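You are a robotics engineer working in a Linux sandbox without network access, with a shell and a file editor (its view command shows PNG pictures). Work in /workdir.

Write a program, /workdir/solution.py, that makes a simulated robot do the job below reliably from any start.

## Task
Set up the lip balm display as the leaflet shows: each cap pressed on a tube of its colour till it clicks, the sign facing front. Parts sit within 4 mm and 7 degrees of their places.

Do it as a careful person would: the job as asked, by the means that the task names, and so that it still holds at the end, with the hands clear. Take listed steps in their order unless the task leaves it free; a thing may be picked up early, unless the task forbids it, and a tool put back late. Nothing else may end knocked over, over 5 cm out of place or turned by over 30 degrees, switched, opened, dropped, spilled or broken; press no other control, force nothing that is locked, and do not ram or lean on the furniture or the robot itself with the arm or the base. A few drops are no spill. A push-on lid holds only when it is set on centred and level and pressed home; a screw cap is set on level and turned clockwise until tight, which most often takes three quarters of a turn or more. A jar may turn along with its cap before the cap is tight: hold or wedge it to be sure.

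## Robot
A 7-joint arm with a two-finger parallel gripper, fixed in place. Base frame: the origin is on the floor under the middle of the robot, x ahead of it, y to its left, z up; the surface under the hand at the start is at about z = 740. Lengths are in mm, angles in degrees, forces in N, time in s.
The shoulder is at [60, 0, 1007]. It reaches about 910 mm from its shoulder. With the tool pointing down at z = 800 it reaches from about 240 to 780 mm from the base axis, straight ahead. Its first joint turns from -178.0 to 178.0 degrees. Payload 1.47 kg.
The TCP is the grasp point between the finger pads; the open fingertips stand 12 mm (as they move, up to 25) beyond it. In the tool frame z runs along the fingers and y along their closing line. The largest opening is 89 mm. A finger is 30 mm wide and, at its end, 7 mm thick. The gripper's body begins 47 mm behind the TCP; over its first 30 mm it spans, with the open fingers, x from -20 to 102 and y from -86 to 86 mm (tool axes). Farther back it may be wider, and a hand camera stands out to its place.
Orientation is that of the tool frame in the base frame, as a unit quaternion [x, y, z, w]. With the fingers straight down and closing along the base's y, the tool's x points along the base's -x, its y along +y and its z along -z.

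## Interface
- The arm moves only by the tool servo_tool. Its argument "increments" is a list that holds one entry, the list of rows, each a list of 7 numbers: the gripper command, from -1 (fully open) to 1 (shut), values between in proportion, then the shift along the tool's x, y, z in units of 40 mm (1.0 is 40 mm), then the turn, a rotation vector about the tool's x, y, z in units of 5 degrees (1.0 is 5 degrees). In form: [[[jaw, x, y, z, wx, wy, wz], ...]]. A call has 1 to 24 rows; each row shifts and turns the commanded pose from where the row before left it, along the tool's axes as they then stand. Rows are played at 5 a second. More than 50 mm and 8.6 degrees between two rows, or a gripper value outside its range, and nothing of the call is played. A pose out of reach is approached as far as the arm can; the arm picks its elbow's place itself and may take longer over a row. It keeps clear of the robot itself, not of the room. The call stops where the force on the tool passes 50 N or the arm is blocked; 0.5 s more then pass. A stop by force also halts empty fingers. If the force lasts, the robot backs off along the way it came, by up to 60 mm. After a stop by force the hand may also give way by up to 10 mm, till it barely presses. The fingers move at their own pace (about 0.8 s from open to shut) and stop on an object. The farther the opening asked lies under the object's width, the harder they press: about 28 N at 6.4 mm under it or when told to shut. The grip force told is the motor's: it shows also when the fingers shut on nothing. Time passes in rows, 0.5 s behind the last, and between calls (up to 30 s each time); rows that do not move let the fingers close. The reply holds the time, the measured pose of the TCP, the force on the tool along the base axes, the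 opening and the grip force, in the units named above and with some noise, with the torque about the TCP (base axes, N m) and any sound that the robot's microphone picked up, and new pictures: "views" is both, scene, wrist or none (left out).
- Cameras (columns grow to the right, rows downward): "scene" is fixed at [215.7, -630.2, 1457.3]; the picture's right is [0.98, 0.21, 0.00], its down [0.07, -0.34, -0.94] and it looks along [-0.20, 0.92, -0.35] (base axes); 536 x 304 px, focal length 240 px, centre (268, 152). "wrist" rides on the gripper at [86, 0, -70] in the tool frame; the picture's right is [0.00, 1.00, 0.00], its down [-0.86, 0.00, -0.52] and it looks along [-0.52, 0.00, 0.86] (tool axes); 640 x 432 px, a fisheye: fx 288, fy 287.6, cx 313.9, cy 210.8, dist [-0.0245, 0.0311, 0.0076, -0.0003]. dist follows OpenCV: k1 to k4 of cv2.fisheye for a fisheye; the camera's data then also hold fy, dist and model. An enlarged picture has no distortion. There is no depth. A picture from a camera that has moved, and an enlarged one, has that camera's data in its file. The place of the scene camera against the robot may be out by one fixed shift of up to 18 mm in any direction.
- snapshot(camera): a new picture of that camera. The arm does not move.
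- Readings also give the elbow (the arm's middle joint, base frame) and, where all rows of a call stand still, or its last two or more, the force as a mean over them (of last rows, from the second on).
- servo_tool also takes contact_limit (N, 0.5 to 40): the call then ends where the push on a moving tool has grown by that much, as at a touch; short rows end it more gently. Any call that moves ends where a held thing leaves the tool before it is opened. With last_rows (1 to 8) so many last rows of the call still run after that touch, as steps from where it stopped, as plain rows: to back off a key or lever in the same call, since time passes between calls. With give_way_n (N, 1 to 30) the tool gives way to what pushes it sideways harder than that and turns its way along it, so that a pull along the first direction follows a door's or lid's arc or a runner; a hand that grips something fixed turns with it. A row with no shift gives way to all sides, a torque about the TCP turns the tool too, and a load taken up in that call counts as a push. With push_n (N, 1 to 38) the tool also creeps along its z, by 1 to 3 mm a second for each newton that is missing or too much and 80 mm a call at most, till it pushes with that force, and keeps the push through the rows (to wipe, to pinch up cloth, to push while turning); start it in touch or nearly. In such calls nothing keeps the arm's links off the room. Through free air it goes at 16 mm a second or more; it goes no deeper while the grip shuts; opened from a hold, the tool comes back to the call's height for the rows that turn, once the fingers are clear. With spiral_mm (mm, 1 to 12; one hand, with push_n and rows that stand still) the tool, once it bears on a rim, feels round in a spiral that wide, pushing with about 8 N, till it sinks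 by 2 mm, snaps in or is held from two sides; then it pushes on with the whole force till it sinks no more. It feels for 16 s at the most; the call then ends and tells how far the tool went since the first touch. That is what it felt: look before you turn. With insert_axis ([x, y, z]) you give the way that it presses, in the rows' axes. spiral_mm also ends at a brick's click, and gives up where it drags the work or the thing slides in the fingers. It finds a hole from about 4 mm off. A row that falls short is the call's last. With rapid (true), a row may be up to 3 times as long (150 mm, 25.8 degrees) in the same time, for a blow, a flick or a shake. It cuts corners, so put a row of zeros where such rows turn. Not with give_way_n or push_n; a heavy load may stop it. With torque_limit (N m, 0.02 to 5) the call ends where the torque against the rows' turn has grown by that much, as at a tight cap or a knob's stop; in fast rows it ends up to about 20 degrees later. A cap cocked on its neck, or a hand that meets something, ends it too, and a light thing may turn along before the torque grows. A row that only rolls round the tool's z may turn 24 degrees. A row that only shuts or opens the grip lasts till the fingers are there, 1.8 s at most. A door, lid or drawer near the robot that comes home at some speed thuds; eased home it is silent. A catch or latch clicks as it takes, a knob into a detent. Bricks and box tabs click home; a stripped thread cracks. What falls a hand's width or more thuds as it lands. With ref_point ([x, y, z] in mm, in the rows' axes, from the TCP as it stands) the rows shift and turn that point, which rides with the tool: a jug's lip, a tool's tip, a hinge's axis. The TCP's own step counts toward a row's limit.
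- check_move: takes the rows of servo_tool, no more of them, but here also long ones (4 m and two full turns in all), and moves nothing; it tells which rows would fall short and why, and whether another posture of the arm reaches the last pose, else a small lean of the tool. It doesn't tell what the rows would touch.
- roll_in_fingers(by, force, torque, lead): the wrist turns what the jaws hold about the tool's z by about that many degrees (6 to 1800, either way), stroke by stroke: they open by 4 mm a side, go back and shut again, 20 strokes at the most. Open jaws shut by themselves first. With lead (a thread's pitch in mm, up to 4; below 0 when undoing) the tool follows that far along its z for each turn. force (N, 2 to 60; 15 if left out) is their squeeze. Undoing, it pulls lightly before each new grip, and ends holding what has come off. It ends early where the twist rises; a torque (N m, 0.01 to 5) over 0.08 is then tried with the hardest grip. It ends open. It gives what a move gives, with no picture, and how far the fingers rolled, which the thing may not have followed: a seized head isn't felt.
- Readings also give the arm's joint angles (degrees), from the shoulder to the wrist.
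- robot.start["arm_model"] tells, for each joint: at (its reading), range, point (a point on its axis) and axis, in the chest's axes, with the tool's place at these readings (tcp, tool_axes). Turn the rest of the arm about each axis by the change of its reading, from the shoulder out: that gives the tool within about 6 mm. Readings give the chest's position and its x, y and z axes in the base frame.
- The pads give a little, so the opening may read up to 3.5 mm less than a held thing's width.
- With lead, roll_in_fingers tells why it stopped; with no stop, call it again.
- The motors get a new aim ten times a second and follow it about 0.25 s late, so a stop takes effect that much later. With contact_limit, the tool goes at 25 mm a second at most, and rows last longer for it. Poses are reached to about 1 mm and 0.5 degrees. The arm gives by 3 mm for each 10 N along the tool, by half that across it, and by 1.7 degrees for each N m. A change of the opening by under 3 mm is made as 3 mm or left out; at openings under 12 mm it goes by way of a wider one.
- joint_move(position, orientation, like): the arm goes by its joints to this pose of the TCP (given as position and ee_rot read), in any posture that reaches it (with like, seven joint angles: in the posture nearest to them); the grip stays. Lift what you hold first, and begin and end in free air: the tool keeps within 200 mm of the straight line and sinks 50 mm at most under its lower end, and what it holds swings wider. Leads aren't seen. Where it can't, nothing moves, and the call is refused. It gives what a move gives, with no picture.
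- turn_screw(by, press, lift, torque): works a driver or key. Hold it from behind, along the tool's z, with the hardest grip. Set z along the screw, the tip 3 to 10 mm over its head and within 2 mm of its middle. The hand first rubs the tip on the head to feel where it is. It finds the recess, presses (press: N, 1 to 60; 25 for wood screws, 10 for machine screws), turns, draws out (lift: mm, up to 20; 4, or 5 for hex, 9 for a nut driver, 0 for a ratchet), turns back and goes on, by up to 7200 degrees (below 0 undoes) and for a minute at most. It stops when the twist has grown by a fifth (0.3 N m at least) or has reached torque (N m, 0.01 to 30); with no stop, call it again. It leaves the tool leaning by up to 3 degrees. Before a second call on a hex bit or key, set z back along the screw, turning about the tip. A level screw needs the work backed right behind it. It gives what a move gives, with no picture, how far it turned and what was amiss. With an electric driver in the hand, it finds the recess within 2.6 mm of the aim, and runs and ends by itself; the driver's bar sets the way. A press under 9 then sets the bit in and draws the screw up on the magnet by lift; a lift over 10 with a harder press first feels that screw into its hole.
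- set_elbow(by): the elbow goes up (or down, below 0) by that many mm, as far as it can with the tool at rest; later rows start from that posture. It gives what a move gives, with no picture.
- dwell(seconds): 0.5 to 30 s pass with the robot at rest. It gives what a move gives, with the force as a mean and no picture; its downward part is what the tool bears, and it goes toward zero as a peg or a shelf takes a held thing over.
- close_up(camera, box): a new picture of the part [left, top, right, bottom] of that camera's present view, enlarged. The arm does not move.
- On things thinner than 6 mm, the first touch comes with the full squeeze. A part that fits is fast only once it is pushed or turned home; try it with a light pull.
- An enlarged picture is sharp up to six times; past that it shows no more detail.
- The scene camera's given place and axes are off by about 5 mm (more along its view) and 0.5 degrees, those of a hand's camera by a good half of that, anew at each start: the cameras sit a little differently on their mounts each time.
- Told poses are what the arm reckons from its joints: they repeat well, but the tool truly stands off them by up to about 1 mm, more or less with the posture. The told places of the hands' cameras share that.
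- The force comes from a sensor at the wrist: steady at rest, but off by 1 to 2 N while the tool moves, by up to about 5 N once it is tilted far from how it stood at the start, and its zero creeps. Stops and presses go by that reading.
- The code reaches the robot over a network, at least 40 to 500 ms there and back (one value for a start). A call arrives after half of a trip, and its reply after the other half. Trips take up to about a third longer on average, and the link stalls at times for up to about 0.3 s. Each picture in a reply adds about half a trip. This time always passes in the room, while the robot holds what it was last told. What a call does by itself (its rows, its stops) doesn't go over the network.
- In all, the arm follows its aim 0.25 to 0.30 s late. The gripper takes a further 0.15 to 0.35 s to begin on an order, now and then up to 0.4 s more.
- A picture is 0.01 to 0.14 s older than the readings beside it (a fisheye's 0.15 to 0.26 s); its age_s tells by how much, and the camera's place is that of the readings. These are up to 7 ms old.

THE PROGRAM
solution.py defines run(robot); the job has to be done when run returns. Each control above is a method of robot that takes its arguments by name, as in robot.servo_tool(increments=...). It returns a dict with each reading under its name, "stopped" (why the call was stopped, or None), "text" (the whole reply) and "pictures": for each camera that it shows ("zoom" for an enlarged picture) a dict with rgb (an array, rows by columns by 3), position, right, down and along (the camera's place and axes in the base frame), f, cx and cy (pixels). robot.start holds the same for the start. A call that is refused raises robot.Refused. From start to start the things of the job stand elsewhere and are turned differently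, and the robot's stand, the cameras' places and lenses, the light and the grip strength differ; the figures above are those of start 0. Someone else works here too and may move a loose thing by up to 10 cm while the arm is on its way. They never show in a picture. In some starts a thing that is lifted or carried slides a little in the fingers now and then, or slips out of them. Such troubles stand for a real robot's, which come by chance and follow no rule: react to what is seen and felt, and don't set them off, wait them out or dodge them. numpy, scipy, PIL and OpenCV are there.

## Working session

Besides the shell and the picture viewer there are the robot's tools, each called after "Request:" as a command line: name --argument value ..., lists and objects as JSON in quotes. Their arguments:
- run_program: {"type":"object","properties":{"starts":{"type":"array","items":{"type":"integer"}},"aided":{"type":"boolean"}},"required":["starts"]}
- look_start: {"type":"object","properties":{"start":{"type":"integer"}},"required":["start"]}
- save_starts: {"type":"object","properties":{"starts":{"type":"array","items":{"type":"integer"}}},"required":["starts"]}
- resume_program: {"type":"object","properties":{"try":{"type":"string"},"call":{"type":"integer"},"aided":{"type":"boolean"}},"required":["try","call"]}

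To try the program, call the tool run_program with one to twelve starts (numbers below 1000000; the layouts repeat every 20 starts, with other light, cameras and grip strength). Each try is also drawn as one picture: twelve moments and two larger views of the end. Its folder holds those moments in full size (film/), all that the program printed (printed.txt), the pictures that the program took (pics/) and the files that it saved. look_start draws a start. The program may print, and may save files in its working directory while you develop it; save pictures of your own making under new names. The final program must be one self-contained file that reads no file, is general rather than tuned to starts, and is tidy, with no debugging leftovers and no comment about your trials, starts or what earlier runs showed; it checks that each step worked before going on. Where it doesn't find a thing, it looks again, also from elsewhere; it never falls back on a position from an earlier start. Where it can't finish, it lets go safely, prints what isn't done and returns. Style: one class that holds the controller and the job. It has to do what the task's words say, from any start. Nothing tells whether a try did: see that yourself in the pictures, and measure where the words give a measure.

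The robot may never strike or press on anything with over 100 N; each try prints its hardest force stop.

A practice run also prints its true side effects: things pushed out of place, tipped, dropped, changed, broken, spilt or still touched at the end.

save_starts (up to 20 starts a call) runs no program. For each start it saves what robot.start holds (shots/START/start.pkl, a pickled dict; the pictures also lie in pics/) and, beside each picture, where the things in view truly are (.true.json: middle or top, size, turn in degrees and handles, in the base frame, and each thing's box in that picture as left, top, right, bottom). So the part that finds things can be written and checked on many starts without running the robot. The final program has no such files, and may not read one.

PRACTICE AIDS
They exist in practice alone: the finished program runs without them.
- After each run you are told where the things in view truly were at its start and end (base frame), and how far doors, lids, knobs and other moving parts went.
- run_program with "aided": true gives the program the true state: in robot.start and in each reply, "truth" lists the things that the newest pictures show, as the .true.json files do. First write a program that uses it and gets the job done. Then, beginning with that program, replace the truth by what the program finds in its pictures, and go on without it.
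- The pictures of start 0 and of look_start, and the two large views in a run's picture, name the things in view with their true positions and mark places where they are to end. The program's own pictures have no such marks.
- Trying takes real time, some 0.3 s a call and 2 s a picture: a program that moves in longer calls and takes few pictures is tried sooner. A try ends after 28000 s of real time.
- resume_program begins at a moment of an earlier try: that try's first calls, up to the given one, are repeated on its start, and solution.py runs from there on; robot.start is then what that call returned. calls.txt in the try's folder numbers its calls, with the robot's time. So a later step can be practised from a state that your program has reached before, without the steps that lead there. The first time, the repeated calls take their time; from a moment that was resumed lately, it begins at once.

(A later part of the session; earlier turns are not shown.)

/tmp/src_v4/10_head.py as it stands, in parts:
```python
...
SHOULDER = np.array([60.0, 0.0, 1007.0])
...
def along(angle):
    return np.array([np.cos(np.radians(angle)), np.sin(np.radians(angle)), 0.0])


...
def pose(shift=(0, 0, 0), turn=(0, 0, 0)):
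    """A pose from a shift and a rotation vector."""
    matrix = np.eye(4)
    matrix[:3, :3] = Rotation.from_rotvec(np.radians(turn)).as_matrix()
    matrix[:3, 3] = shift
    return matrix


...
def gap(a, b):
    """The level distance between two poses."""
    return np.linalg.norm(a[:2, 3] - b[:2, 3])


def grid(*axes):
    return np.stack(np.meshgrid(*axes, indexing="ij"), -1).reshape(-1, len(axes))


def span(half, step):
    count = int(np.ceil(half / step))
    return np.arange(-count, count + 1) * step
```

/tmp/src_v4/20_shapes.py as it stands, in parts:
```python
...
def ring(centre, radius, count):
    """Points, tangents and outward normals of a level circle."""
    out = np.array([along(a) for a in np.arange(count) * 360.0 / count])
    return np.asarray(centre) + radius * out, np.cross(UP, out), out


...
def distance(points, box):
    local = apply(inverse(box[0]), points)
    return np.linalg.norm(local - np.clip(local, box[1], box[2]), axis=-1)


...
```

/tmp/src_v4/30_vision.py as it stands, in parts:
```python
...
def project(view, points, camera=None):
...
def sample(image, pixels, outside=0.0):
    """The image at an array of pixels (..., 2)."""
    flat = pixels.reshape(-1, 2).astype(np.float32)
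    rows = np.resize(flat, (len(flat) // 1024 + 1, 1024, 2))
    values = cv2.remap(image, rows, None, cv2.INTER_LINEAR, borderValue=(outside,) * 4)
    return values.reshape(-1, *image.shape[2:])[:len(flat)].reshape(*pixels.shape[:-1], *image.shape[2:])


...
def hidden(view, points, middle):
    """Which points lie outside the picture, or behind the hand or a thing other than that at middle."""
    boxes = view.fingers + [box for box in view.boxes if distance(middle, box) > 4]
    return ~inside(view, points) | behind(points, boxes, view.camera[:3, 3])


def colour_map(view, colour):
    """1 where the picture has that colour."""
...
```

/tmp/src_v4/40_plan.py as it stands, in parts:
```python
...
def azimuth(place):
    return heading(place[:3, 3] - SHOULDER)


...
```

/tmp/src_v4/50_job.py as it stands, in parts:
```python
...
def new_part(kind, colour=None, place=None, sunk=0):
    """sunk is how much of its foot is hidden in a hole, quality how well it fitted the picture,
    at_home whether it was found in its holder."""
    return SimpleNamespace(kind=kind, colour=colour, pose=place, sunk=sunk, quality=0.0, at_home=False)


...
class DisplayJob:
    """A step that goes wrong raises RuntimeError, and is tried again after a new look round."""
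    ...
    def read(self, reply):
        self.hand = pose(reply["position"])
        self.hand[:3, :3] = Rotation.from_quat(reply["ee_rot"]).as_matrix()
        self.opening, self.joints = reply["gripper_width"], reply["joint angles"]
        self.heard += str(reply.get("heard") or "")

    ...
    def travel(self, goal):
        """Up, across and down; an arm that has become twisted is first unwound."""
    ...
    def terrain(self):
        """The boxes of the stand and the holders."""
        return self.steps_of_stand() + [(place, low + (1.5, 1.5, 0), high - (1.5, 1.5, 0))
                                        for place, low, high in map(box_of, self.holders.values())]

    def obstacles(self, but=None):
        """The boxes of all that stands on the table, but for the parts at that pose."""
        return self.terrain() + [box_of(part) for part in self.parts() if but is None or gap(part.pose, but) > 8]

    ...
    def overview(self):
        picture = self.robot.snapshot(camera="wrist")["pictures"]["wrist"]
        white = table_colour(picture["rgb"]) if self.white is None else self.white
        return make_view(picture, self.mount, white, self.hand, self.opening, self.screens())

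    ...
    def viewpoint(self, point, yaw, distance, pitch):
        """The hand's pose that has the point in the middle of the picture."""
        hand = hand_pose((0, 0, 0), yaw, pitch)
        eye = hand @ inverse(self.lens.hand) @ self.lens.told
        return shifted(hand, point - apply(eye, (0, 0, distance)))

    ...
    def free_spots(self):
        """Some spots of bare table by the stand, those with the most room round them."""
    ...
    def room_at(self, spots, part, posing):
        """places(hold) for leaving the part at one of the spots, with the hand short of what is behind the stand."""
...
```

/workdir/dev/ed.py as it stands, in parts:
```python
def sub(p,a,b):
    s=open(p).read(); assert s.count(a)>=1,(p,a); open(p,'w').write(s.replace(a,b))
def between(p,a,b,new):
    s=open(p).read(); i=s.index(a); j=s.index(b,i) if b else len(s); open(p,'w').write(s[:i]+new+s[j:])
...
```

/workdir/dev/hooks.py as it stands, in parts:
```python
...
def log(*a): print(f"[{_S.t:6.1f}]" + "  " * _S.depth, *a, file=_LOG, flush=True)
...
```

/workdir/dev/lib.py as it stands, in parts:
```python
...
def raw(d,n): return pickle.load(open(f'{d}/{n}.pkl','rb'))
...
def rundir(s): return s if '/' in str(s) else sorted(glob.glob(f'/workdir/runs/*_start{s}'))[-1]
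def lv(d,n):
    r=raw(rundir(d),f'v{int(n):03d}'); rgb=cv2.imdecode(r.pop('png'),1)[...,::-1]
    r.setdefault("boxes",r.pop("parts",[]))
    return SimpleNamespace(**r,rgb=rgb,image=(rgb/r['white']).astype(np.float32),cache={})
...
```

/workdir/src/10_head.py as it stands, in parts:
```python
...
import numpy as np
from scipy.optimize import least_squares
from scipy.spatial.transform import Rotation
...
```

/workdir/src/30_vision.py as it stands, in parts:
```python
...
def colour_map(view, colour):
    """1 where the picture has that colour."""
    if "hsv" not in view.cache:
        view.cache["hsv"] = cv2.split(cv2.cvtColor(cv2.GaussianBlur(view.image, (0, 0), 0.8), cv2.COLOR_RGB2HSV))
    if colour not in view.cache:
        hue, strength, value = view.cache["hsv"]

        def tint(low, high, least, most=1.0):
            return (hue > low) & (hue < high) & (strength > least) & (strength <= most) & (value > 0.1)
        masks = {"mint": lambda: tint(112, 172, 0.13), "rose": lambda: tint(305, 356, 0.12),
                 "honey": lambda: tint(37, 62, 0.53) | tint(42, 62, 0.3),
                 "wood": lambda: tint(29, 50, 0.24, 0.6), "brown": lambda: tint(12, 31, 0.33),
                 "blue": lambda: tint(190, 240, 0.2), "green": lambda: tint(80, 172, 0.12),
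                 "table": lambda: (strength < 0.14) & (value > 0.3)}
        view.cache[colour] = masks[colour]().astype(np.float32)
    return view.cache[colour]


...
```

```bash
cd /workdir && sed -n 401,800p src/50_job.py
```

```text
    def sight(self, part, radius):
        """Looks at a loose part again and puts its pose right; gives the picture."""
        view, found = self.look_closer(part, radius, [other for other in self.parts() if other is not part])
        if lying(part) and abs(lean_of(part.pose) - 90) > 4:   # its slope doesn't show from every side
            place, quality = locate(view, part, [part.pose], grid(span(4, 1), span(4, 1), [0]), 1, (2, 2, 0.5, 1, 1, 1))
            if quality > found.quality - 0.1:
                found.pose, found.quality = place, quality
        if found.quality < 0.6:
            raise RuntimeError(f"the {part.kind} is not where it was")
        part.pose, part.sunk = found.pose, found.sunk
        if part.kind == "cap" and standing(part) and hollowness(view, part, 1) > 0.35:
            part.pose = end_for_end(part)
        return view

    # ------------------------------------------------------------ handling

    def easiest(self, places, grip):
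        """(strain, place) of the place where a part, held so, is easiest to set."""
        return min(((strain(place @ inverse(grip.hold), self.obstacles(place), grip.opening), place) for place in places),
                   key=lambda choice: choice[0], default=(np.inf, None))

    def choose_grip(self, part, places):
        """The easiest grip that takes the part and can set it at one of places(hold), or None."""
        boxes, least, best = self.obstacles(part.pose), np.inf, None
        options = [(grip.cost + strain(grip.hand, boxes, grip.opening) + 12 * self.cover(part, grip.hand), grip)
                   for grip in grips(part)]
        for cost, grip in sorted(options, key=lambda option: option[0]):
            if cost >= least or best and TURNS[part.kind] < 90 and not lying(part):
                break
            cost += self.easiest(places(grip.hold), grip)[0]
            if cost < least:
                least, best = cost, grip
        return best

    def pick(self, part, *choices):
        """Takes the part for the first of the choices (see choose_grip) that it can be gripped for, looking
        at it on the way and again just before the fingers go round it. Gives that choice's places, or None
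        if there is no such grip or the part turns out to stand the other way up."""
        def plan():
            return next(((grip, places) for places in choices if (grip := self.choose_grip(part, places))), (None, None))
        self.jaws, was_standing, is_sign = OPEN, standing(part), part.kind == "sign"
        grip, places = plan()
        if grip is None or is_sign:
            self.look_from(part, middle_of(part), *(heading(part.pose[:3, 1]) + np.array([0, 180])))
        else:
            self.travel(self.overhead(grip.hand))
        self.sight(part, 24)
        if standing(part) != was_standing:
            return None
        grip, places = plan()
        if grip is None:
            return None
        self.jaws = grip.opening
        if np.linalg.norm(turn_of(inverse(grip.hand) @ self.aim)) > 20 or gap(grip.hand, self.aim) > 30:
            self.travel(self.overhead(grip.hand))
        self.move(raised(grip.hand, corners_of(box_of(part))[:, 2].max() + 16 - lowest(grip.hand)), 20)
        self.sight(part, 3 if is_sign else 10)
        self.grip = min(grips(part), key=lambda other: np.linalg.norm((other.hand - grip.hand) * (100, 100, 100, 1)))
        if self.easiest(places(self.grip.hold), self.grip)[0] == np.inf:
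            raise RuntimeError(f"the {part.kind} needs another grip")
        self.take(part)
        return places(self.grip.hold)

    def take(self, part):
        """Lowers the fingers round the part, shuts them and lifts it."""
        hand = self.grip.hand
        self.move(raised(hand, self.aim[2, 3] - hand[2, 3] - 8), 10)
        if self.feel_to(hand, 4 if standing(part) else 2):
            if self.hand[2, 3] > hand[2, 3] + 3:
                raise RuntimeError(f"the fingers met something on the way to the {part.kind}")
            self.move(raised(self.aim, 1.5))
        self.set_jaws(0)
        self.held, self.loose = part, [other for other in self.loose if other is not part]
        self.grip.hold = pose((inverse(self.hand) @ hand)[:3, 3] * (1, 0, 1)) @ self.grip.hold
        self.check_hold()
        lift, part.sunk = part.sunk + 8, 0
        self.move(raised(self.aim, lift), 5)

    def release(self):
        """Opens the fingers and draws them up clear of the part."""
        part, self.held = self.held, None
        self.set_jaws(self.grip.opening)
        top = corners_of(box_of(part, self.hand @ self.grip.hold))[:, 2].max()
        self.move(raised(self.aim, top + 16 - lowest(self.hand)), 8)

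    def holding(self):
        return self.held is not None and WIDTHS[self.held.kind] / 2 < self.opening < self.grip.width + 3

    def check_hold(self):
        if not self.holding():
            raise RuntimeError(f"the {self.held.kind} is not in the fingers")

    def measure_hold(self, view):
        """Finds how the part sits in the fingers: much as it was taken, or slid down."""
        self.check_hold()
        place = view.hand @ self.grip.hold
        frame = upright(apply(view.hand, (0, 0, GRIPS[self.held.kind][1])), hand_yaw(view.hand))
        for drops, play in ((np.arange(0, 12, 0.7), 1.0), (np.zeros(1), 0.1)):
            shifts = grid(span(6, 0.5), span(1.4, 0.7), -drops) @ frame[:3, :3].T
            found, quality = locate(view, self.held, [place], shifts, 0.7, (1, 0.5, play, 0.3, 0.3, 0.4), frame, 1)
            if found[2, 3] < place[2, 3] - 2:
                break
        self.grip.hold = inverse(view.hand) @ found
        return quality

    def measure_stand(self, view):
        place, quality = locate(view, self.stand, [self.stand.pose], grid(span(4, 1), span(4, 1), [0]), 1,
                                (2, 2, 0.01, 0.01, 0.01, 0.3), count=1)
        if quality < 0.4:
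            raise RuntimeError("the stand is not where it was")
        self.stand.pose = place

    def measure_seated(self, view, step):
        """The pose of the step's part in the stand, or None if it isn't there."""
        part = self.seated(step)
        place, quality = locate(view, part, [part.pose], grid(span(3, 1), span(3, 1), [0]), 1,
                                (2, 2, 0.01, 0.5, 0.5, 2), count=2)
        return place if quality > (0.75 if part.colour else 0.55) else None

    def aim_at(self, step, seat):
        """Looks at the held part and its seat in one picture; gives the hand's pose that seats it."""
        part = self.held
        rim = seat[:3, 3] + SINKS[part.kind] * UP
        view = self.close_up(np.vstack([corners_of(box_of(part, self.hand @ self.grip.hold)), ring(rim, 25, 8)[0]]), 8)
        self.measure_hold(view)
        if part.kind == "cap":
            tube = self.measure_seated(view, self.steps[self.steps.index(step) - len(COLUMNS)])
            if tube is None:
                raise RuntimeError("the tube is not in its hole")
            target = apply(tube, (0, 0, SIZE["tube"][2] - 3))
        else:
            self.measure_stand(view)
            target = (self.stand.pose @ step.seat)[:3, 3]
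        return shifted(seat, (target - seat[:3, 3]) * (1, 1, 0)) @ inverse(self.grip.hold)

    def find_hole(self, goal, depth):
        """Tries the held part at goal, then at points round it, till it sinks in; tells if it did."""
        self.move(raised(goal, depth + 4), 8)
        for offset in np.vstack([np.zeros(3), ring((0, 0, 0), 0.8, 6)[0], ring((0, 0, 0), 1.6, 10)[0], ring((0, 0, 0), 2.4, 12)[0]]):
            aim = shifted(goal, offset)
            if offset.any():
                self.move(raised(aim, self.hand[2, 3] + 2.5 - aim[2, 3]))
            self.feel_to(raised(aim, -3))
            if self.hand[2, 3] - goal[2, 3] < depth / 2:
                return True
            self.check_hold()
        return False

    def set_in(self, step):
        """Sets the held part into its seat and lets go of it; tells if it was felt to be home."""
        depth = SINKS[step.kind]
        seat = self.easiest(all_turns(step.kind, self.seated(step).pose), self.grip)[1]
        goal = seat @ inverse(self.grip.hold)
        aside = -22 * self.stand.pose[:3, 1] * (step.kind == "sign")   # so that no post shows behind it
        self.carry(shifted(goal, (depth + 20) * UP + aside))
        for _ in range(2):
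            goal = self.aim_at(step, seat)
            if self.find_hole(goal, depth):
                home = abs(self.hand[2, 3] - goal[2, 3]) < 2.5
                self.release()
                return home
            self.move(raised(self.aim, goal[2, 3] + depth + 20 - self.aim[2, 3]), 8)
            self.move(shifted(self.aim, aside))
        raise RuntimeError(f"the {step.kind} won't go in")

    def press_home(self, step, place):
        """Presses the part down with the shut fingertips, a cap till it clicks, and checks its height."""
        top = apply(place, (0, 0, SIZE[step.kind][2]))
        touch = hand_pose(top + FINGERTIP * UP, hand_yaw(self.hand))
        self.move(raised(touch, 16))
        self.set_jaws(0)
        for force in (18, 24, 30) if step.kind == "cap" else (8,):
            self.move(raised(touch, 5 if step.kind == "cap" else 14), 5)
            self.feel_to(raised(touch, -GIVE * force - 3), 1, force)
            if "snap" in self.heard:
                break
        height = self.hand[2, 3] - touch[2, 3]
        self.move(raised(touch, 20), 8)
        self.set_jaws(OPEN)
        if height > 3.5:
            raise RuntimeError(f"the {step.kind} stands {height:.0f} mm too high")

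    def inspect(self, step):
        """The part's pose in its seat, seen from above, or None if it isn't there."""
        return self.measure_seated(self.close_up(corners_of(box_of(self.seated(step))), 15), step)

    def free_spots(self):
        """Some spots of bare table by the stand, those with the most room round them."""
        middle, views = self.stand.pose[:3, 3], []
        for roll in (-80, 80):
            self.travel(self.viewpoint(middle - 60 * along(azimuth(self.stand.pose)), azimuth(self.stand.pose) - roll, 380, 10))
            views.append(self.overview())
        spots = grid(span(260, 15), span(260, 15), [0]) + middle
        room = np.min([distance(spots, box) for box in self.obstacles()], 0)
        chosen = []
        for spot in spots[np.argsort(np.linalg.norm(spots - middle, axis=1) / 4 - np.minimum(room, 80))]:
            if (300 < gap(pose(spot), pose(SHOULDER)) < gap(self.stand.pose, pose(SHOULDER)) + 60
                    and all(np.linalg.norm(spot - other) > 55 for other in chosen)
                    and max(ground_share(view, "table", spot, 20, 30, 40) for view in views) > 0.92):
                chosen.append(spot)
        return chosen[:8]

    def room_at(self, spots, part, posing):
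        """places(hold) for leaving the part at one of the spots, with the hand short of what is behind the stand."""
        outward, boxes = along(azimuth(self.stand.pose)), self.obstacles(part.pose)

        def fits(place, hold):
            beyond = (apply(place @ inverse(hold), hand_points()) - self.stand.pose[:3, 3]) @ outward
            return beyond.max() < 130 and min(distance(axis_of(part, place), box).min() for box in boxes) > 25
        return lambda hold: [place for spot in spots for place in posing(part, hold, spot) if fits(place, hold)]

    def set_down(self, places):
        """Lowers the held part at the easiest of these places till it rests, and lets go."""
        cost, place = self.easiest(places, self.grip)
        if cost == np.inf:
            raise RuntimeError(f"there is no room to set the {self.held.kind} down")
        goal = place @ inverse(self.grip.hold)
        self.travel(self.overhead(goal))
        self.check_hold()
        if not self.feel_to(raised(goal, 6), 5):
            self.feel_to(raised(goal, -4), 1, 3)
        if self.hand[2, 3] > goal[2, 3] + 15:
            raise RuntimeError("something is in the way")
        self.mishaps.append(np.array([*place[:2, 3], TABLE]))
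        self.release()
        return place

    def look_at_ends(self, part):
        """Finds which way round a cap or a post lies."""
        hollows = []
        for end in (0, 1):
            self.look_from(part, apply(part.pose, (0, 0, end * SIZE[part.kind][2])), heading(part.pose[:3, 2]) + 180 * (1 - end))
            hollows.append(hollowness(self.sight(part, 18), part, end))
        if np.argmax(hollows) != (part.kind == "post"):
            part.pose = end_for_end(part)

    def stand_up(self, part):
        """Moves a part to bare table, as far upright as one grip allows."""
        spots = self.free_spots()
        if lying(part) and part.kind != "tube":
            self.look_at_ends(part)
        places = self.pick(part, self.room_at(spots, part, righted_places), self.room_at(spots, part, moved_places))
        if places:
            part.pose = self.set_down(places)
            spot = (*middle_of(part)[:2], TABLE)
            if standing(part):
                part.pose = upright(spot, heading(part.pose[:3, 0]))
            elif lying(part):
                part.pose = upright(spot, heading(part.pose[:3, 2])) @ laid(part.kind)
            self.loose.append(part)

    def fetch(self, step, stray_first):
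        """Takes a part for the step: the nearest of those astray, or of those in their holders."""
        parts = [part for part in self.loose if alike(part, step)]
        if not parts:
            raise RuntimeError(f"no {step.kind} is in sight")
        part = min(parts, key=lambda part: (part.at_home == stray_first, gap(part.pose, pose(SHOULDER))))
        for _ in range(4):
            if standing(part) and self.pick(part, lambda hold: all_turns(step.kind, self.seated(step).pose)):
                return
            if part.kind != "sign":
                self.stand_up(part)
        raise RuntimeError(f"the {step.kind} can't be gripped for its place")

    def look_at_seat(self, step):
        """Goes over the step's seat and tells whether its part is there."""
        point = middle_of(self.seated(step)) + SIZE[step.kind][2] / 2 * UP
        yaws = heading(self.stand.pose[:3, 0]) + np.array([-90, -60, -120, -30, -150])
        hands = [hand_pose(point + 60 * UP, yaw) for yaw in yaws]
        self.travel(self.overhead(next(hand for hand in hands if abs(wrist_roll(hand)) < WRIST_ROLL)))
        return self.inspect(step) is not None

    def put_down(self):
        """Leaves the held part on bare table, or the sign where it came from."""
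        part = self.held
        if part.kind == "sign":
            self.set_down([upright(part.pose[:3, 3], heading(part.pose[:3, 0]))])
        else:
            self.set_down(self.room_at(self.free_spots(), part, moved_places)(self.grip.hold))

    # ------------------------------------------------------------ the job

    def get_clear(self):
        """Rises over everything, with open fingers unless they hold a part."""
        if not self.holding():
            if self.held:
                self.mishaps.append(np.array([*self.hand[:2, 3], TABLE]))
            self.held = None
            self.set_jaws(self.grip.opening if self.grip else OPEN)
        self.play(self.path(self.overhead(self.aim), 10))
        self.unwind()

    def prepare(self, attempt):
        if not attempt:
            self.unwind()
        self.find_stand()
        self.calibrate_camera()
        self.take_stock()

    def do_step(self, step, attempt):
        """On a later attempt it first finds out how things stand; every second time, a part that is
        still held is put down and taken anew."""
        home = False
        if attempt:
            self.find_stand()
        else:
            self.heard = ""
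        if self.held and attempt % 2 == 0:
            self.put_down()
        if self.held or not (attempt and self.look_at_seat(step)):
            if attempt and not self.held:
                self.take_stock()
            if not self.held:
                self.fetch(step, attempt < 3)
            home = self.set_in(step)
        place = self.inspect(step)
        if place is None:
            raise RuntimeError(f"the {step.kind} is not in its place")
        if "snap" not in self.heard if step.kind == "cap" else not home:
            self.press_home(step, place)
        if step.kind == "cap" and "snap" not in self.heard:
            if attempt < 2:
                raise RuntimeError("the cap did not click")
            print(f"{step.name}: it is down as far as it goes, but no click was heard")
        step.done = True

    def persist(self, name, action, *arguments):
        """Tries the action again after each setback; tells whether it came to its end."""
        for attempt in range(ATTEMPTS):
            try:
                if attempt:
                    self.get_clear()
                action(*arguments, attempt)
                return True
            except (RuntimeError, self.robot.Refused) as setback:
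                print(f"{name}: {setback}")
                self.aim = self.hand if isinstance(setback, self.robot.Refused) else self.aim
        return False

    def withdraw(self, attempt):
        if self.held:
            self.put_down()
        self.travel(raised(self.overhead(self.aim), 40))

    def run(self):
        if self.persist("looking round", self.prepare):
            for step in self.steps:
                if not self.persist(step.name, self.do_step, step):
                    break
        self.persist("withdrawing", self.withdraw)
        undone = [step.name for step in self.steps if not step.done]
        print("Not done: " + ", ".join(undone) if undone else "The display is set up.")


def run(robot):
    DisplayJob(robot).run()
```

```bash
cd /workdir && cat dev/hooks.py build.sh build_drop.sh dev/ed.py dev/lib.py dev/sum.py dev/dr.py; ls dev runs | head -120; nproc; df -h /workdir | tail -1
```

```text
# ================================================================ development hooks
import pickle, time as _time
np.set_printoptions(precision=2, suppress=True, linewidth=200)
_LOG = open("log.txt", "w"); _S = SimpleNamespace(n=0, job=None, truth=[], t=0, depth=0, view=None)
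def log(*a): print(f"[{_S.t:6.1f}]" + "  " * _S.depth, *a, file=_LOG, flush=True)
def desc(P): return "none" if P is None else f"{P[:3,3].round(1)} yaw {heading(P[:3,0]):.1f} lean {lean_of(P):.1f}"
class _Robot:
    def __init__(s, r): s.r = r; s.start = r.start; s.Refused = r.Refused; s.calls = 0
    def __getattr__(s, name):
        def call(**k):
            try: o = getattr(s.r, name)(**k)
            except s.Refused as e: log("REFUSED", name, str(e)[:80], _S.last.get("joint angles")); raise
            s.calls += 1; _S.last = o; _S.t = o.get("time_s", _S.t)
            if o.get("truth"): _S.truth = o["truth"]
            opts = {a: b for a, b in k.items() if a not in ("increments", "insert_axis")}
            if name == "servo_tool" and (o["stopped"] or opts or o.get("heard")):
                log("call", s.calls, opts, "p", o["position"], "F", o["wrist_force"], "w", o["gripper_width"], "q7", o["joint angles"][6], "|", (o["stopped"] or "").replace("the force on the tool changed by as much as was asked","touch").replace("stopped in ","").split("; the commanded")[0][:260], "|", o.get("heard") or "")
            return o
        return call
_make_view = make_view
def make_view(*a):
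    v = _make_view(*a); _S.n += 1; v.n = _S.n; v.truth = _S.truth
    d = {k: x for k, x in vars(v).items() if k not in ("image", "cache", "rgb")}
    d["png"] = cv2.imencode(".jpg", v.rgb[..., ::-1], [cv2.IMWRITE_JPEG_QUALITY, 96])[1]; d["white"] = a[2]
    pickle.dump(d, open(f"v{v.n:03d}.pkl", "wb")); return v
_FITS = []
_NAMES = {"tube": "lip balm", "cap": "balm cap", "post": "sign post", "sign": "display sign", "stand": "display stand", "block": "pouring block", "board": "cap board", "rack": "sign holder"}
def _note(tag, view, part, P, q):
    c = apply(P, (0, 0, SIZE[part.kind][2] / 2)); T = [t for t in view.truth if _NAMES[part.kind] in t["name"]]; e = ""
    if T and q > 0.3:
        t = min(T, key=lambda t: np.linalg.norm(c - t["centre"])); e = f"err {(c - t['centre']).round(1)} tilt {t['tilt']} yaw {t['yaw']}"
    if tag != "loc" or part is not getattr(_S.job, "held", None) and (q > 0.5 or _S.depth > 1): log(tag, f"v{view.n}", part.kind, part.colour or "", desc(P), f"q {q:.2f}", e)
    _FITS.append((tag, view.n, part.kind, part.colour, part.sunk, P, q)); pickle.dump(_FITS, open("fits.pkl", "wb"))
_locate = locate
def locate(view, part, *a, **k):
    P, q = _locate(view, part, *a, **k); _note("loc", view, part, P, q); return P, q
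def _trace(name):
    f = getattr(DisplayJob, name)
    def g(self, *a, **k):
        log(">", name, *[getattr(x, "name", None) or getattr(x, "kind", "") for x in a], "call", self.robot.calls); _S.depth += 1; _S.job = self
        try: return f(self, *a, **k)
        except RuntimeError as e: log("!!", e); raise
        finally: _S.depth -= 1
    setattr(DisplayJob, name, g)
for _n in ("find_stand calibrate_camera take_stock do_step pick set_in press_home inspect release find_hole stand_up look_at_ends free_spots unwind put_down get_clear withdraw").split():
    if hasattr(DisplayJob, _n): _trace(_n)
_mh = DisplayJob.measure_hold
def measure_hold(self, view, *a, **k):
    before = self.grip.hold; q = _mh(self, view, *a, **k); _note("hold", view, self.held, view.hand @ self.grip.hold, q or 0)
    log("   hold", before[:3, 3], "->", self.grip.hold[:3, 3], "turn", turn_of(self.grip.hold @ inverse(before))); return q
DisplayJob.measure_hold = measure_hold
_cc = DisplayJob.calibrate_camera
def calibrate_camera(self):
    _cc(self); log("mount", self.mount[:3, 3], turn_of(self.mount), desc(self.stand.pose))
DisplayJob.calibrate_camera = calibrate_camera
_run = run
def run(robot):
    t = _time.process_time()
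    try: _run(_Robot(robot))
    finally: log("end cpu", round(_time.process_time() - t))

_ho = hollowness
def hollowness(view, part, end):
    h = _ho(view, part, end); log("hollowness", f"v{view.n}", end, round(float(h), 2)); return h
_cg = DisplayJob.choose_grip
def choose_grip(self, part, places):
    g = _cg(self, part, places); h = g and g.hand
    if not part.at_home or not standing(part): log("grip", "none" if g is None else f"{h[:3,3].round(0)} roll {wrist_roll(h):.0f} pitch {180-lean_of(h):.0f}*{np.sign(h[2,0]):.0f} open {g.opening} cost {g.cost} strain {strain(h, self.obstacles(part.pose), g.opening):.1f}")
    if g is None: pickle.dump((vars(part), [vars(p) for p in self.parts()], self.obstacles(part.pose)), open("nogrip.pkl", "wb"))
    return g
DisplayJob.choose_grip = choose_grip
_sd = DisplayJob.set_down
def set_down(self, places):
    c, p = self.easiest(places, self.grip)
    if p is not None:
        h = p @ inverse(self.grip.hold); log("set_down", len(places), f"strain {c:.1f}", desc(p), f"roll {wrist_roll(h):.0f} pitch {180-lean_of(h):.0f}*{np.sign(h[2,0]):.0f}")
    return _sd(self, places)
DisplayJob.set_down = set_down

_mv = DisplayJob.follow
def follow(self, aims):
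    start, goal = self.aim, aims[-1]
    try: return _mv(self, aims)
    except RuntimeError:
        log("move from", desc(start), "to", desc(goal), "at", desc(self.hand), "stretch", round(stretch(self.hand)), "bend", round(wrist_bend(self.hand), 2), _S.last["joint angles"], _S.last["elbow"], _S.last["text"][:400].replace("\n", " ")); raise
DisplayJob.follow = follow
#!/bin/bash
cd /workdir
cat src/*.py > solution.py
if [ "$1" != final ]; then cat dev/hooks.py >> solution.py; fi
python -c "import solution" && rm -rf __pycache__ && wc -l solution.py
#!/bin/bash
# usage: build_drop.sh "[steps]" "[drop at]" "[tilts]"
cd /workdir; ./build.sh; cat dev/drop.py >> solution.py; echo "DROP_STEPS, DROP_AT, DROP_TILTS, DROP_LIFT = $1, $2, $3, ${4:-15}" >> solution.py
def sub(p,a,b):
    s=open(p).read(); assert s.count(a)>=1,(p,a); open(p,'w').write(s.replace(a,b))
def between(p,a,b,new):
    s=open(p).read(); i=s.index(a); j=s.index(b,i) if b else len(s); open(p,'w').write(s[:i]+new+s[j:])
V='src/30_vision.py'; J='src/50_job.py'; P='src/40_plan.py'; H='src/10_head.py'; S='src/20_shapes.py'; D='dev/hooks.py'
import pickle,glob,time,sys,os
for f in sorted(glob.glob('/workdir/src/*.py')): exec(compile(open(f).read(),f,'exec'))
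np.set_printoptions(precision=2,suppress=True,linewidth=200)
def Part(kind,colour=None,pose=None,sunk=0): return SimpleNamespace(kind=kind,colour=colour,pose=pose,sunk=sunk)
def raw(d,n): return pickle.load(open(f'{d}/{n}.pkl','rb'))
def getview(d,n,mount=np.eye(4),white=None):
    r=raw(d,n); pic=list(r['pics'].values())[0]; H=pose(r['p']); H[:3,:3]=r['R']
    if white is None: white=table_colour(pic['rgb'])
    return make_view(pic,mount,white,H,r['o']['gripper_width'],[])
def rundir(s): return s if '/' in str(s) else sorted(glob.glob(f'/workdir/runs/*_start{s}'))[-1]
def lv(d,n):
    r=raw(rundir(d),f'v{int(n):03d}'); rgb=cv2.imdecode(r.pop('png'),1)[...,::-1]
    r.setdefault("boxes",r.pop("parts",[]))
    return SimpleNamespace(**r,rgb=rgb,image=(rgb/r['white']).astype(np.float32),cache={})
def draw(view,items,im=None):
    im=np.clip(view.image[...,::-1]*150,0,255).astype(np.uint8).copy() if im is None else im
    for part,place in items:
        _,P,_=seen_edges(view,part,place); h=hidden(view,P,middle_of(part,place))
        for a,k in zip(project(view,P),h):
            if abs(a).max()<5000: cv2.circle(im,tuple(np.round(a*8).astype(int)),8,(255,128,0) if k else (0,0,255),-1,cv2.LINE_AA,shift=3)
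    return im
def sheet(ims,k=3,size=640,name='/workdir/dev/out.png'):
    ims=[cv2.copyMakeBorder(i,0,max(0,640-i.shape[0]),0,max(0,640-i.shape[1]),0) for i in ims]
    ims=[cv2.resize(i,(size,size),interpolation=cv2.INTER_AREA) for i in ims]
    k=min(k,len(ims))
    while len(ims)%k: ims.append(ims[0]*0)
    cv2.imwrite(name,np.vstack([np.hstack(ims[i:i+k]) for i in range(0,len(ims),k)]))
def desc(P): return f'{P[:3,3].round(2)} yaw {heading(P[:3,0]):.2f} lean {lean_of(P):.2f}'
# per run: pecks, presses, setbacks, stand shift
import re,sys,glob
for d in sorted(sum([glob.glob(f'runs/{p}*') for p in sys.argv[1:]],[])):
    L=open(d+'/log.txt').read().splitlines(); out=[]; mode=None
    for l in L:
        m=re.search(r'> (\w+) ?(.*) call',l)
        if m:
            mode=m.group(1)
            if mode=='find_hole': out.append([kind,0])
            if mode=='press_home': out.append(['!',0])
            if mode=='set_in': kind=[k for k in ('tube','cap','post','sign') if k in m.group(2)][0][0]
        elif 'contact_limit' in l and mode in('find_hole','press_home'): out[-1][1]+=1
    first=[l for l in L if 'do_step' in l]
    print(d[5:],' '.join(f'{k}{n}' for k,n in out),'| stock',first[0].split()[-1] if first else '-','|',L[-1])
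    for l in L:
        if 'move from' in l or 'left the tool |' in l or 'thud' in l: print('     ',re.sub(r'\s+',' ',l)[:520])
# drop outcomes
import re,sys,glob
for d in sorted(sum([glob.glob(f'runs/{p}*') for p in sys.argv[1:]],[])):
    print('==',d); L=open(d+'/log.txt').read().splitlines(); n=0; prev=''; seen=set(); loc=''
    for l in L:
        t=re.sub(r'\s+',' ',l)
        if 'DROPPED' in l or 'left the tool |' in l: n=0; seen=set(); print(t[:110]); continue
        if re.search(r'loc v.*q (0\.[7-9]|1\.)',l): loc=t
        if re.search(r'set_down|!!|move from|hollowness.* 0\.|> look_at_ends|grip ',l) and 'on purpose' not in l:
            k=re.sub(r'[-\d.]+','',t)
            if k==prev or ('move from' in l or '!!' in l) and k in seen: continue
            prev=k; seen.add(k); n+=1
            if n<14:
                if 'grip' in l and loc and 'stand' not in loc: print('     ',loc[:130]); loc=''
                print('   ',t[:260 if 'move from' in l else 130])
dev:
ba.py
base_explore.py
col.py
dims.py
dims2.py
dr.py
drop.py
ed.py
geo.py
hooks.py
leaf.png
lib.py
m_scene_0.png
m_scene_12.png
m_scene_18.png
m_scene_6.png
m_wrist_0.png
m_wrist_12.png
m_wrist_18.png
m_wrist_6.png
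mont.py
mounts.pkl
ng.py
out.png
pf.py
q.py
show.py
stat.py
stock.py
sum.py
t1.py
t2.py
t3.py
t4.py
th.py
tl.py
tr.py
track.py
v.py
vis.py
z.py

runs:
002_start1
003_start0
004_start0
005_start0
006_start0
007_start0
008_start0
009_start0
010_start22
010_start24
010_start28
010_start33
010_start37
010_start46
011_start0
012_start0
013_start0
014_start0
015_start0
016_start0
017_start0
017_start22
017_start23
018_start21
018_start24
018_start25
018_start26
018_start27
018_start28
018_start29
018_start30
018_start31
020_start24
020_start25
020_start27
020_start32
020_start33
020_start34
020_start35
020_start36
020_start37
020_start38
020_start39
021_start40
021_start41
021_start42
021_start43
022_start44
022_start45
022_start47
022_start48
023_start49
023_start50
023_start51
023_start52
023_start53
023_start54
023_start55
023_start56
023_start57
023_start58
024_start58
025_start60
025_start61
025_start62
025_start63
025_start64
026_start60
026_start61
026_start62
026_start63
026_start64
027_start60
027_start61
027_start62
027_start63
2
/dev/vda        252G   13G   69G  15% /
```

```bash
cd /workdir && cat dev/stock.py dev/ng.py dev/track.py dev/v.py; ls runs/034_start69 | head -20
```

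```text
# usage: stock.py RUNDIR LINE : what one take_stock (starting at that log line) found
exec(open('/workdir/dev/lib.py').read())
import re
d=rundir(sys.argv[1]); L=open(d+'/log.txt').read().splitlines(); i=int(sys.argv[2]); j=i+1
ind=lambda l: len(l[8:])-len(l[8:].lstrip())
while j<len(L) and ind(L[j])>ind(L[i]): j+=1
vs=sorted({int(m.group(1)) for l in L[i:j] if (m:=re.search(r' v(\d+)',l))})
print('views',vs[0],vs[-1])
T={}
for n in range(vs[0],vs[-1]+1):
    for t in raw(d,f'v{n:03d}')['truth']: T[t['name']]=t
for t in T.values():
    if t['tilt']>10 or len(sys.argv)>4: print('  TRUE',t['name'],t['centre'],t['tilt'],t['yaw'])
thr=float(sys.argv[3]) if len(sys.argv)>3 else 0.6
for l in L[i:j]:
    m=re.search(r'lean (\S+) q (\S+)',l)
    if m and float(m.group(1))>45 and float(m.group(2))>thr: print(re.sub(r'\s+',' ',l)[9:130])
exec(open('/workdir/dev/lib.py').read())
p,parts,boxes=raw(rundir(sys.argv[1]),'nogrip'); part=SimpleNamespace(**p); print(part.kind,desc(part.pose))
for b in boxes:
    d=distance(middle_of(part),b)
    if d<70: print(round(d,1),b[1],b[2],desc(b[0]))
res=[]
for g in grips(part):
    pts=apply(g.hand,hand_points(g.opening)); 
    pen=[(distance(pts,b)<1).sum() for b in boxes]
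    res.append((sum(pen),strain(g.hand,boxes,g.opening),wrist_roll(g.hand),180-lean_of(g.hand),g.cost,[(i,n) for i,n in enumerate(pen) if n]))
for r in sorted(res,key=lambda r:r[:2])[:6]: print(r)
im=np.full((700,700,3),255,np.uint8); c=middle_of(part)
def px(P): return np.round(np.c_[350-(P[:,1]-c[1])*2.5,350-(P[:,0]-c[0])*2.5]).astype(np.int32)
for i,b in enumerate(boxes+[box_of(part)]):
    P=corners_of(b); cv2.polylines(im,[cv2.convexHull(px(P))],True,(0,0,255) if i==len(boxes) else (0,0,0)); cv2.putText(im,f'{i}:{P[:,2].max()-740:.0f}',tuple(px(P).mean(0).astype(int).tolist()),0,0.45,(200,0,0))
cv2.imwrite('dev/out.png',im)
# usage: track.py START name-part : changes of the true places through a run
exec(open('/workdir/dev/lib.py').read())
d=rundir(sys.argv[1]); prev=None
for f in sorted(glob.glob(d+'/v*.pkl'),key=lambda f:int(f.split('/v')[-1][:-4])):
    T=[(t['name'][:9],*map(int,t['centre']),t['tilt']) for t in pickle.load(open(f,'rb'))['truth'] if sys.argv[2] in t['name']]
    seen=globals().setdefault('seen',[])
    for t in T:
        if not any(np.linalg.norm(np.subtract(t[1:4],s[1:4]))<4 for s in seen): seen.append(t); print(f.split('/')[-1][:-4],t)
# usage: v.py START:n,n,n [START:n ...] [size]   -> dev/out.png with the fits drawn
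exec(open('/workdir/dev/lib.py').read())
ims=[];size=500
for a in sys.argv[1:]:
    if ':' not in a: size=int(a); continue
    s,ns=a.split(':'); F=raw(rundir(s),'fits')
    for n in ns.split(','):
        v=lv(s,n); im=draw(v,[(Part(k,c,sunk=su),P) for tag,m,k,c,su,P,q in F if m==int(n) and q>0.35])
        cv2.putText(im,f'{s[-8:]}:{n}',(8,24),0,0.8,(0,255,255),2); ims.append(im)
sheet(ims,3 if len(ims)!=4 else 2,size)
calls.txt
film
film.png
fits.pkl
log.txt
nogrip.pkl
pics
printed.txt
solution.py
v001.pkl
v002.pkl
v003.pkl
v004.pkl
v005.pkl
v006.pkl
v007.pkl
v008.pkl
v009.pkl
v010.pkl
v011.pkl
```

```bash
cd /workdir && cat > dev/fs.py <<'EOF'
# free spots on saved views
exec(open('/workdir/dev/lib.py').read())
import re
NAMES={"pouring block":"block","cap board":"board","sign holder":"rack"}
def cases(d):
    L=open(d+'/log.txt').read().splitlines(); last=0
    for i,l in enumerate(L):
        if '> free_spots' in l:
            m=[int(m.group(1)) for x in L[:i] if (m:=re.search(r' v(\d+)',x))]
            n=max(m)+1
            while raw(d,f'v{n:03d}')['fisheye'] is None or raw(d,f'v{n+1:03d}')['fisheye'] is None: n+=1
            yield n
ims=[]
for s in sys.argv[1:]:
    d=rundir(s)
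    try: ns=list(cases(d))
    except Exception as e: print(s,e); continue
    for n in ns[:1]:
        views=[lv(d,n),lv(d,n+1)]
        F=raw(d,'fits'); job=DisplayJob.__new__(DisplayJob)
        job.stand=new_part('stand',place=[P for t,m,k,c,su,P,q in F if k=='stand' and m<n and q>0.7][-1]); job.holders={}
        for k0 in ('block','board','rack'):
            c=[P for t,m,k,c,su,P,q in F if k==k0 and m<n and q>0.58]
            if c: job.holders[k0]=new_part(k0,place=c[-1])
        job.obstacles=lambda but=None: job.terrain()+views[0].boxes[2:]
        it=iter(views); job.travel=lambda h:None; job.viewpoint=lambda *a:None; job.overview=lambda:next(it)
        spots=job.free_spots(); print(s,n,len(spots))
        im=np.clip(views[0].image[...,::-1]*150,0,255).astype(np.uint8).copy()
        for i,p in enumerate(spots):
            cv2.polylines(im,[project(views[0],ring(p,20,16)[0]).astype(np.int32)],True,(0,0,255)); cv2.putText(im,str(i),tuple(project(views[0],p).astype(int).tolist()),0,0.4,(255,0,0))
        cv2.putText(im,f'{s}:{n}',(8,24),0,0.8,(0,255,255),2); ims.append(im)
while len(ims)%3: ims.append(ims[0]*0)
cv2.imwrite('dev/out.png',np.vstack([np.hstack(ims[i:i+3]) for i in range(0,len(ims),3)]))
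EOF
cat > /tmp/e.py <<'EOF'
exec(open('dev/ed.py').read())
sub(V,'''"table": lambda: (strength < 0.14) & (value > 0.3)}''','''"table": lambda: (strength < 0.14) & (value > 0.3), "lit": lambda: (strength < 0.14) & (value > 0.68)}''')
between(J,'    def free_spots(self):','    def room_at(','''    def free_spots(self):
        """Some spots of bare table by the stand and well inside the table's edge, those with the most room first."""
        middle, boxes = self.stand.pose[:3, 3], self.obstacles()
        points = grid(span(340, 10), span(340, 10), [0]) + middle
        room, bare = np.min([distance(points, box) for box in boxes], 0), False
        for roll in (-80, 80):
            self.travel(self.viewpoint(middle - 60 * along(azimuth(self.stand.pose)), azimuth(self.stand.pose) - roll, 380, 10))
            view = self.overview()
            bare |= (sample(colour_map(view, "lit"), project(view, points)) > 0.9) & ~hidden(view, points, SHOULDER)
        known = (bare | (room < 35)).reshape(int(np.sqrt(len(points))), -1)
        margin = 10 * distance_transform_edt(np.pad(known, 1))[1:-1, 1:-1].ravel()
        reach = np.linalg.norm((points - SHOULDER)[:, :2], axis=1)
        usable = bare & (room > 35) & (margin > 55) & (reach > 300) & (reach < gap(self.stand.pose, pose(SHOULDER)) + 60)
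        merit = np.minimum(room, 80) + np.minimum(margin, 90) / 2 - np.linalg.norm(points - middle, axis=1) / 4
        chosen = []
        for spot in points[usable][np.argsort(-merit[usable])]:
            if all(np.linalg.norm(spot - other) > 45 for other in chosen):
                chosen.append(spot)
        return chosen[:10]

''')
sub(H,'from scipy.optimize','from scipy.ndimage import distance_transform_edt\nfrom scipy.optimize')
EOF
python /tmp/e.py && python dev/fs.py 69 70 71 72 73 74 60 61 62 63 65 66
```

```text
69 63 10
70 53 10
71 75 10
72 67 8
73 64 10
74 187 10
60 74 10
61 70 10
63 69 10
65 124 10
66 67 1
```

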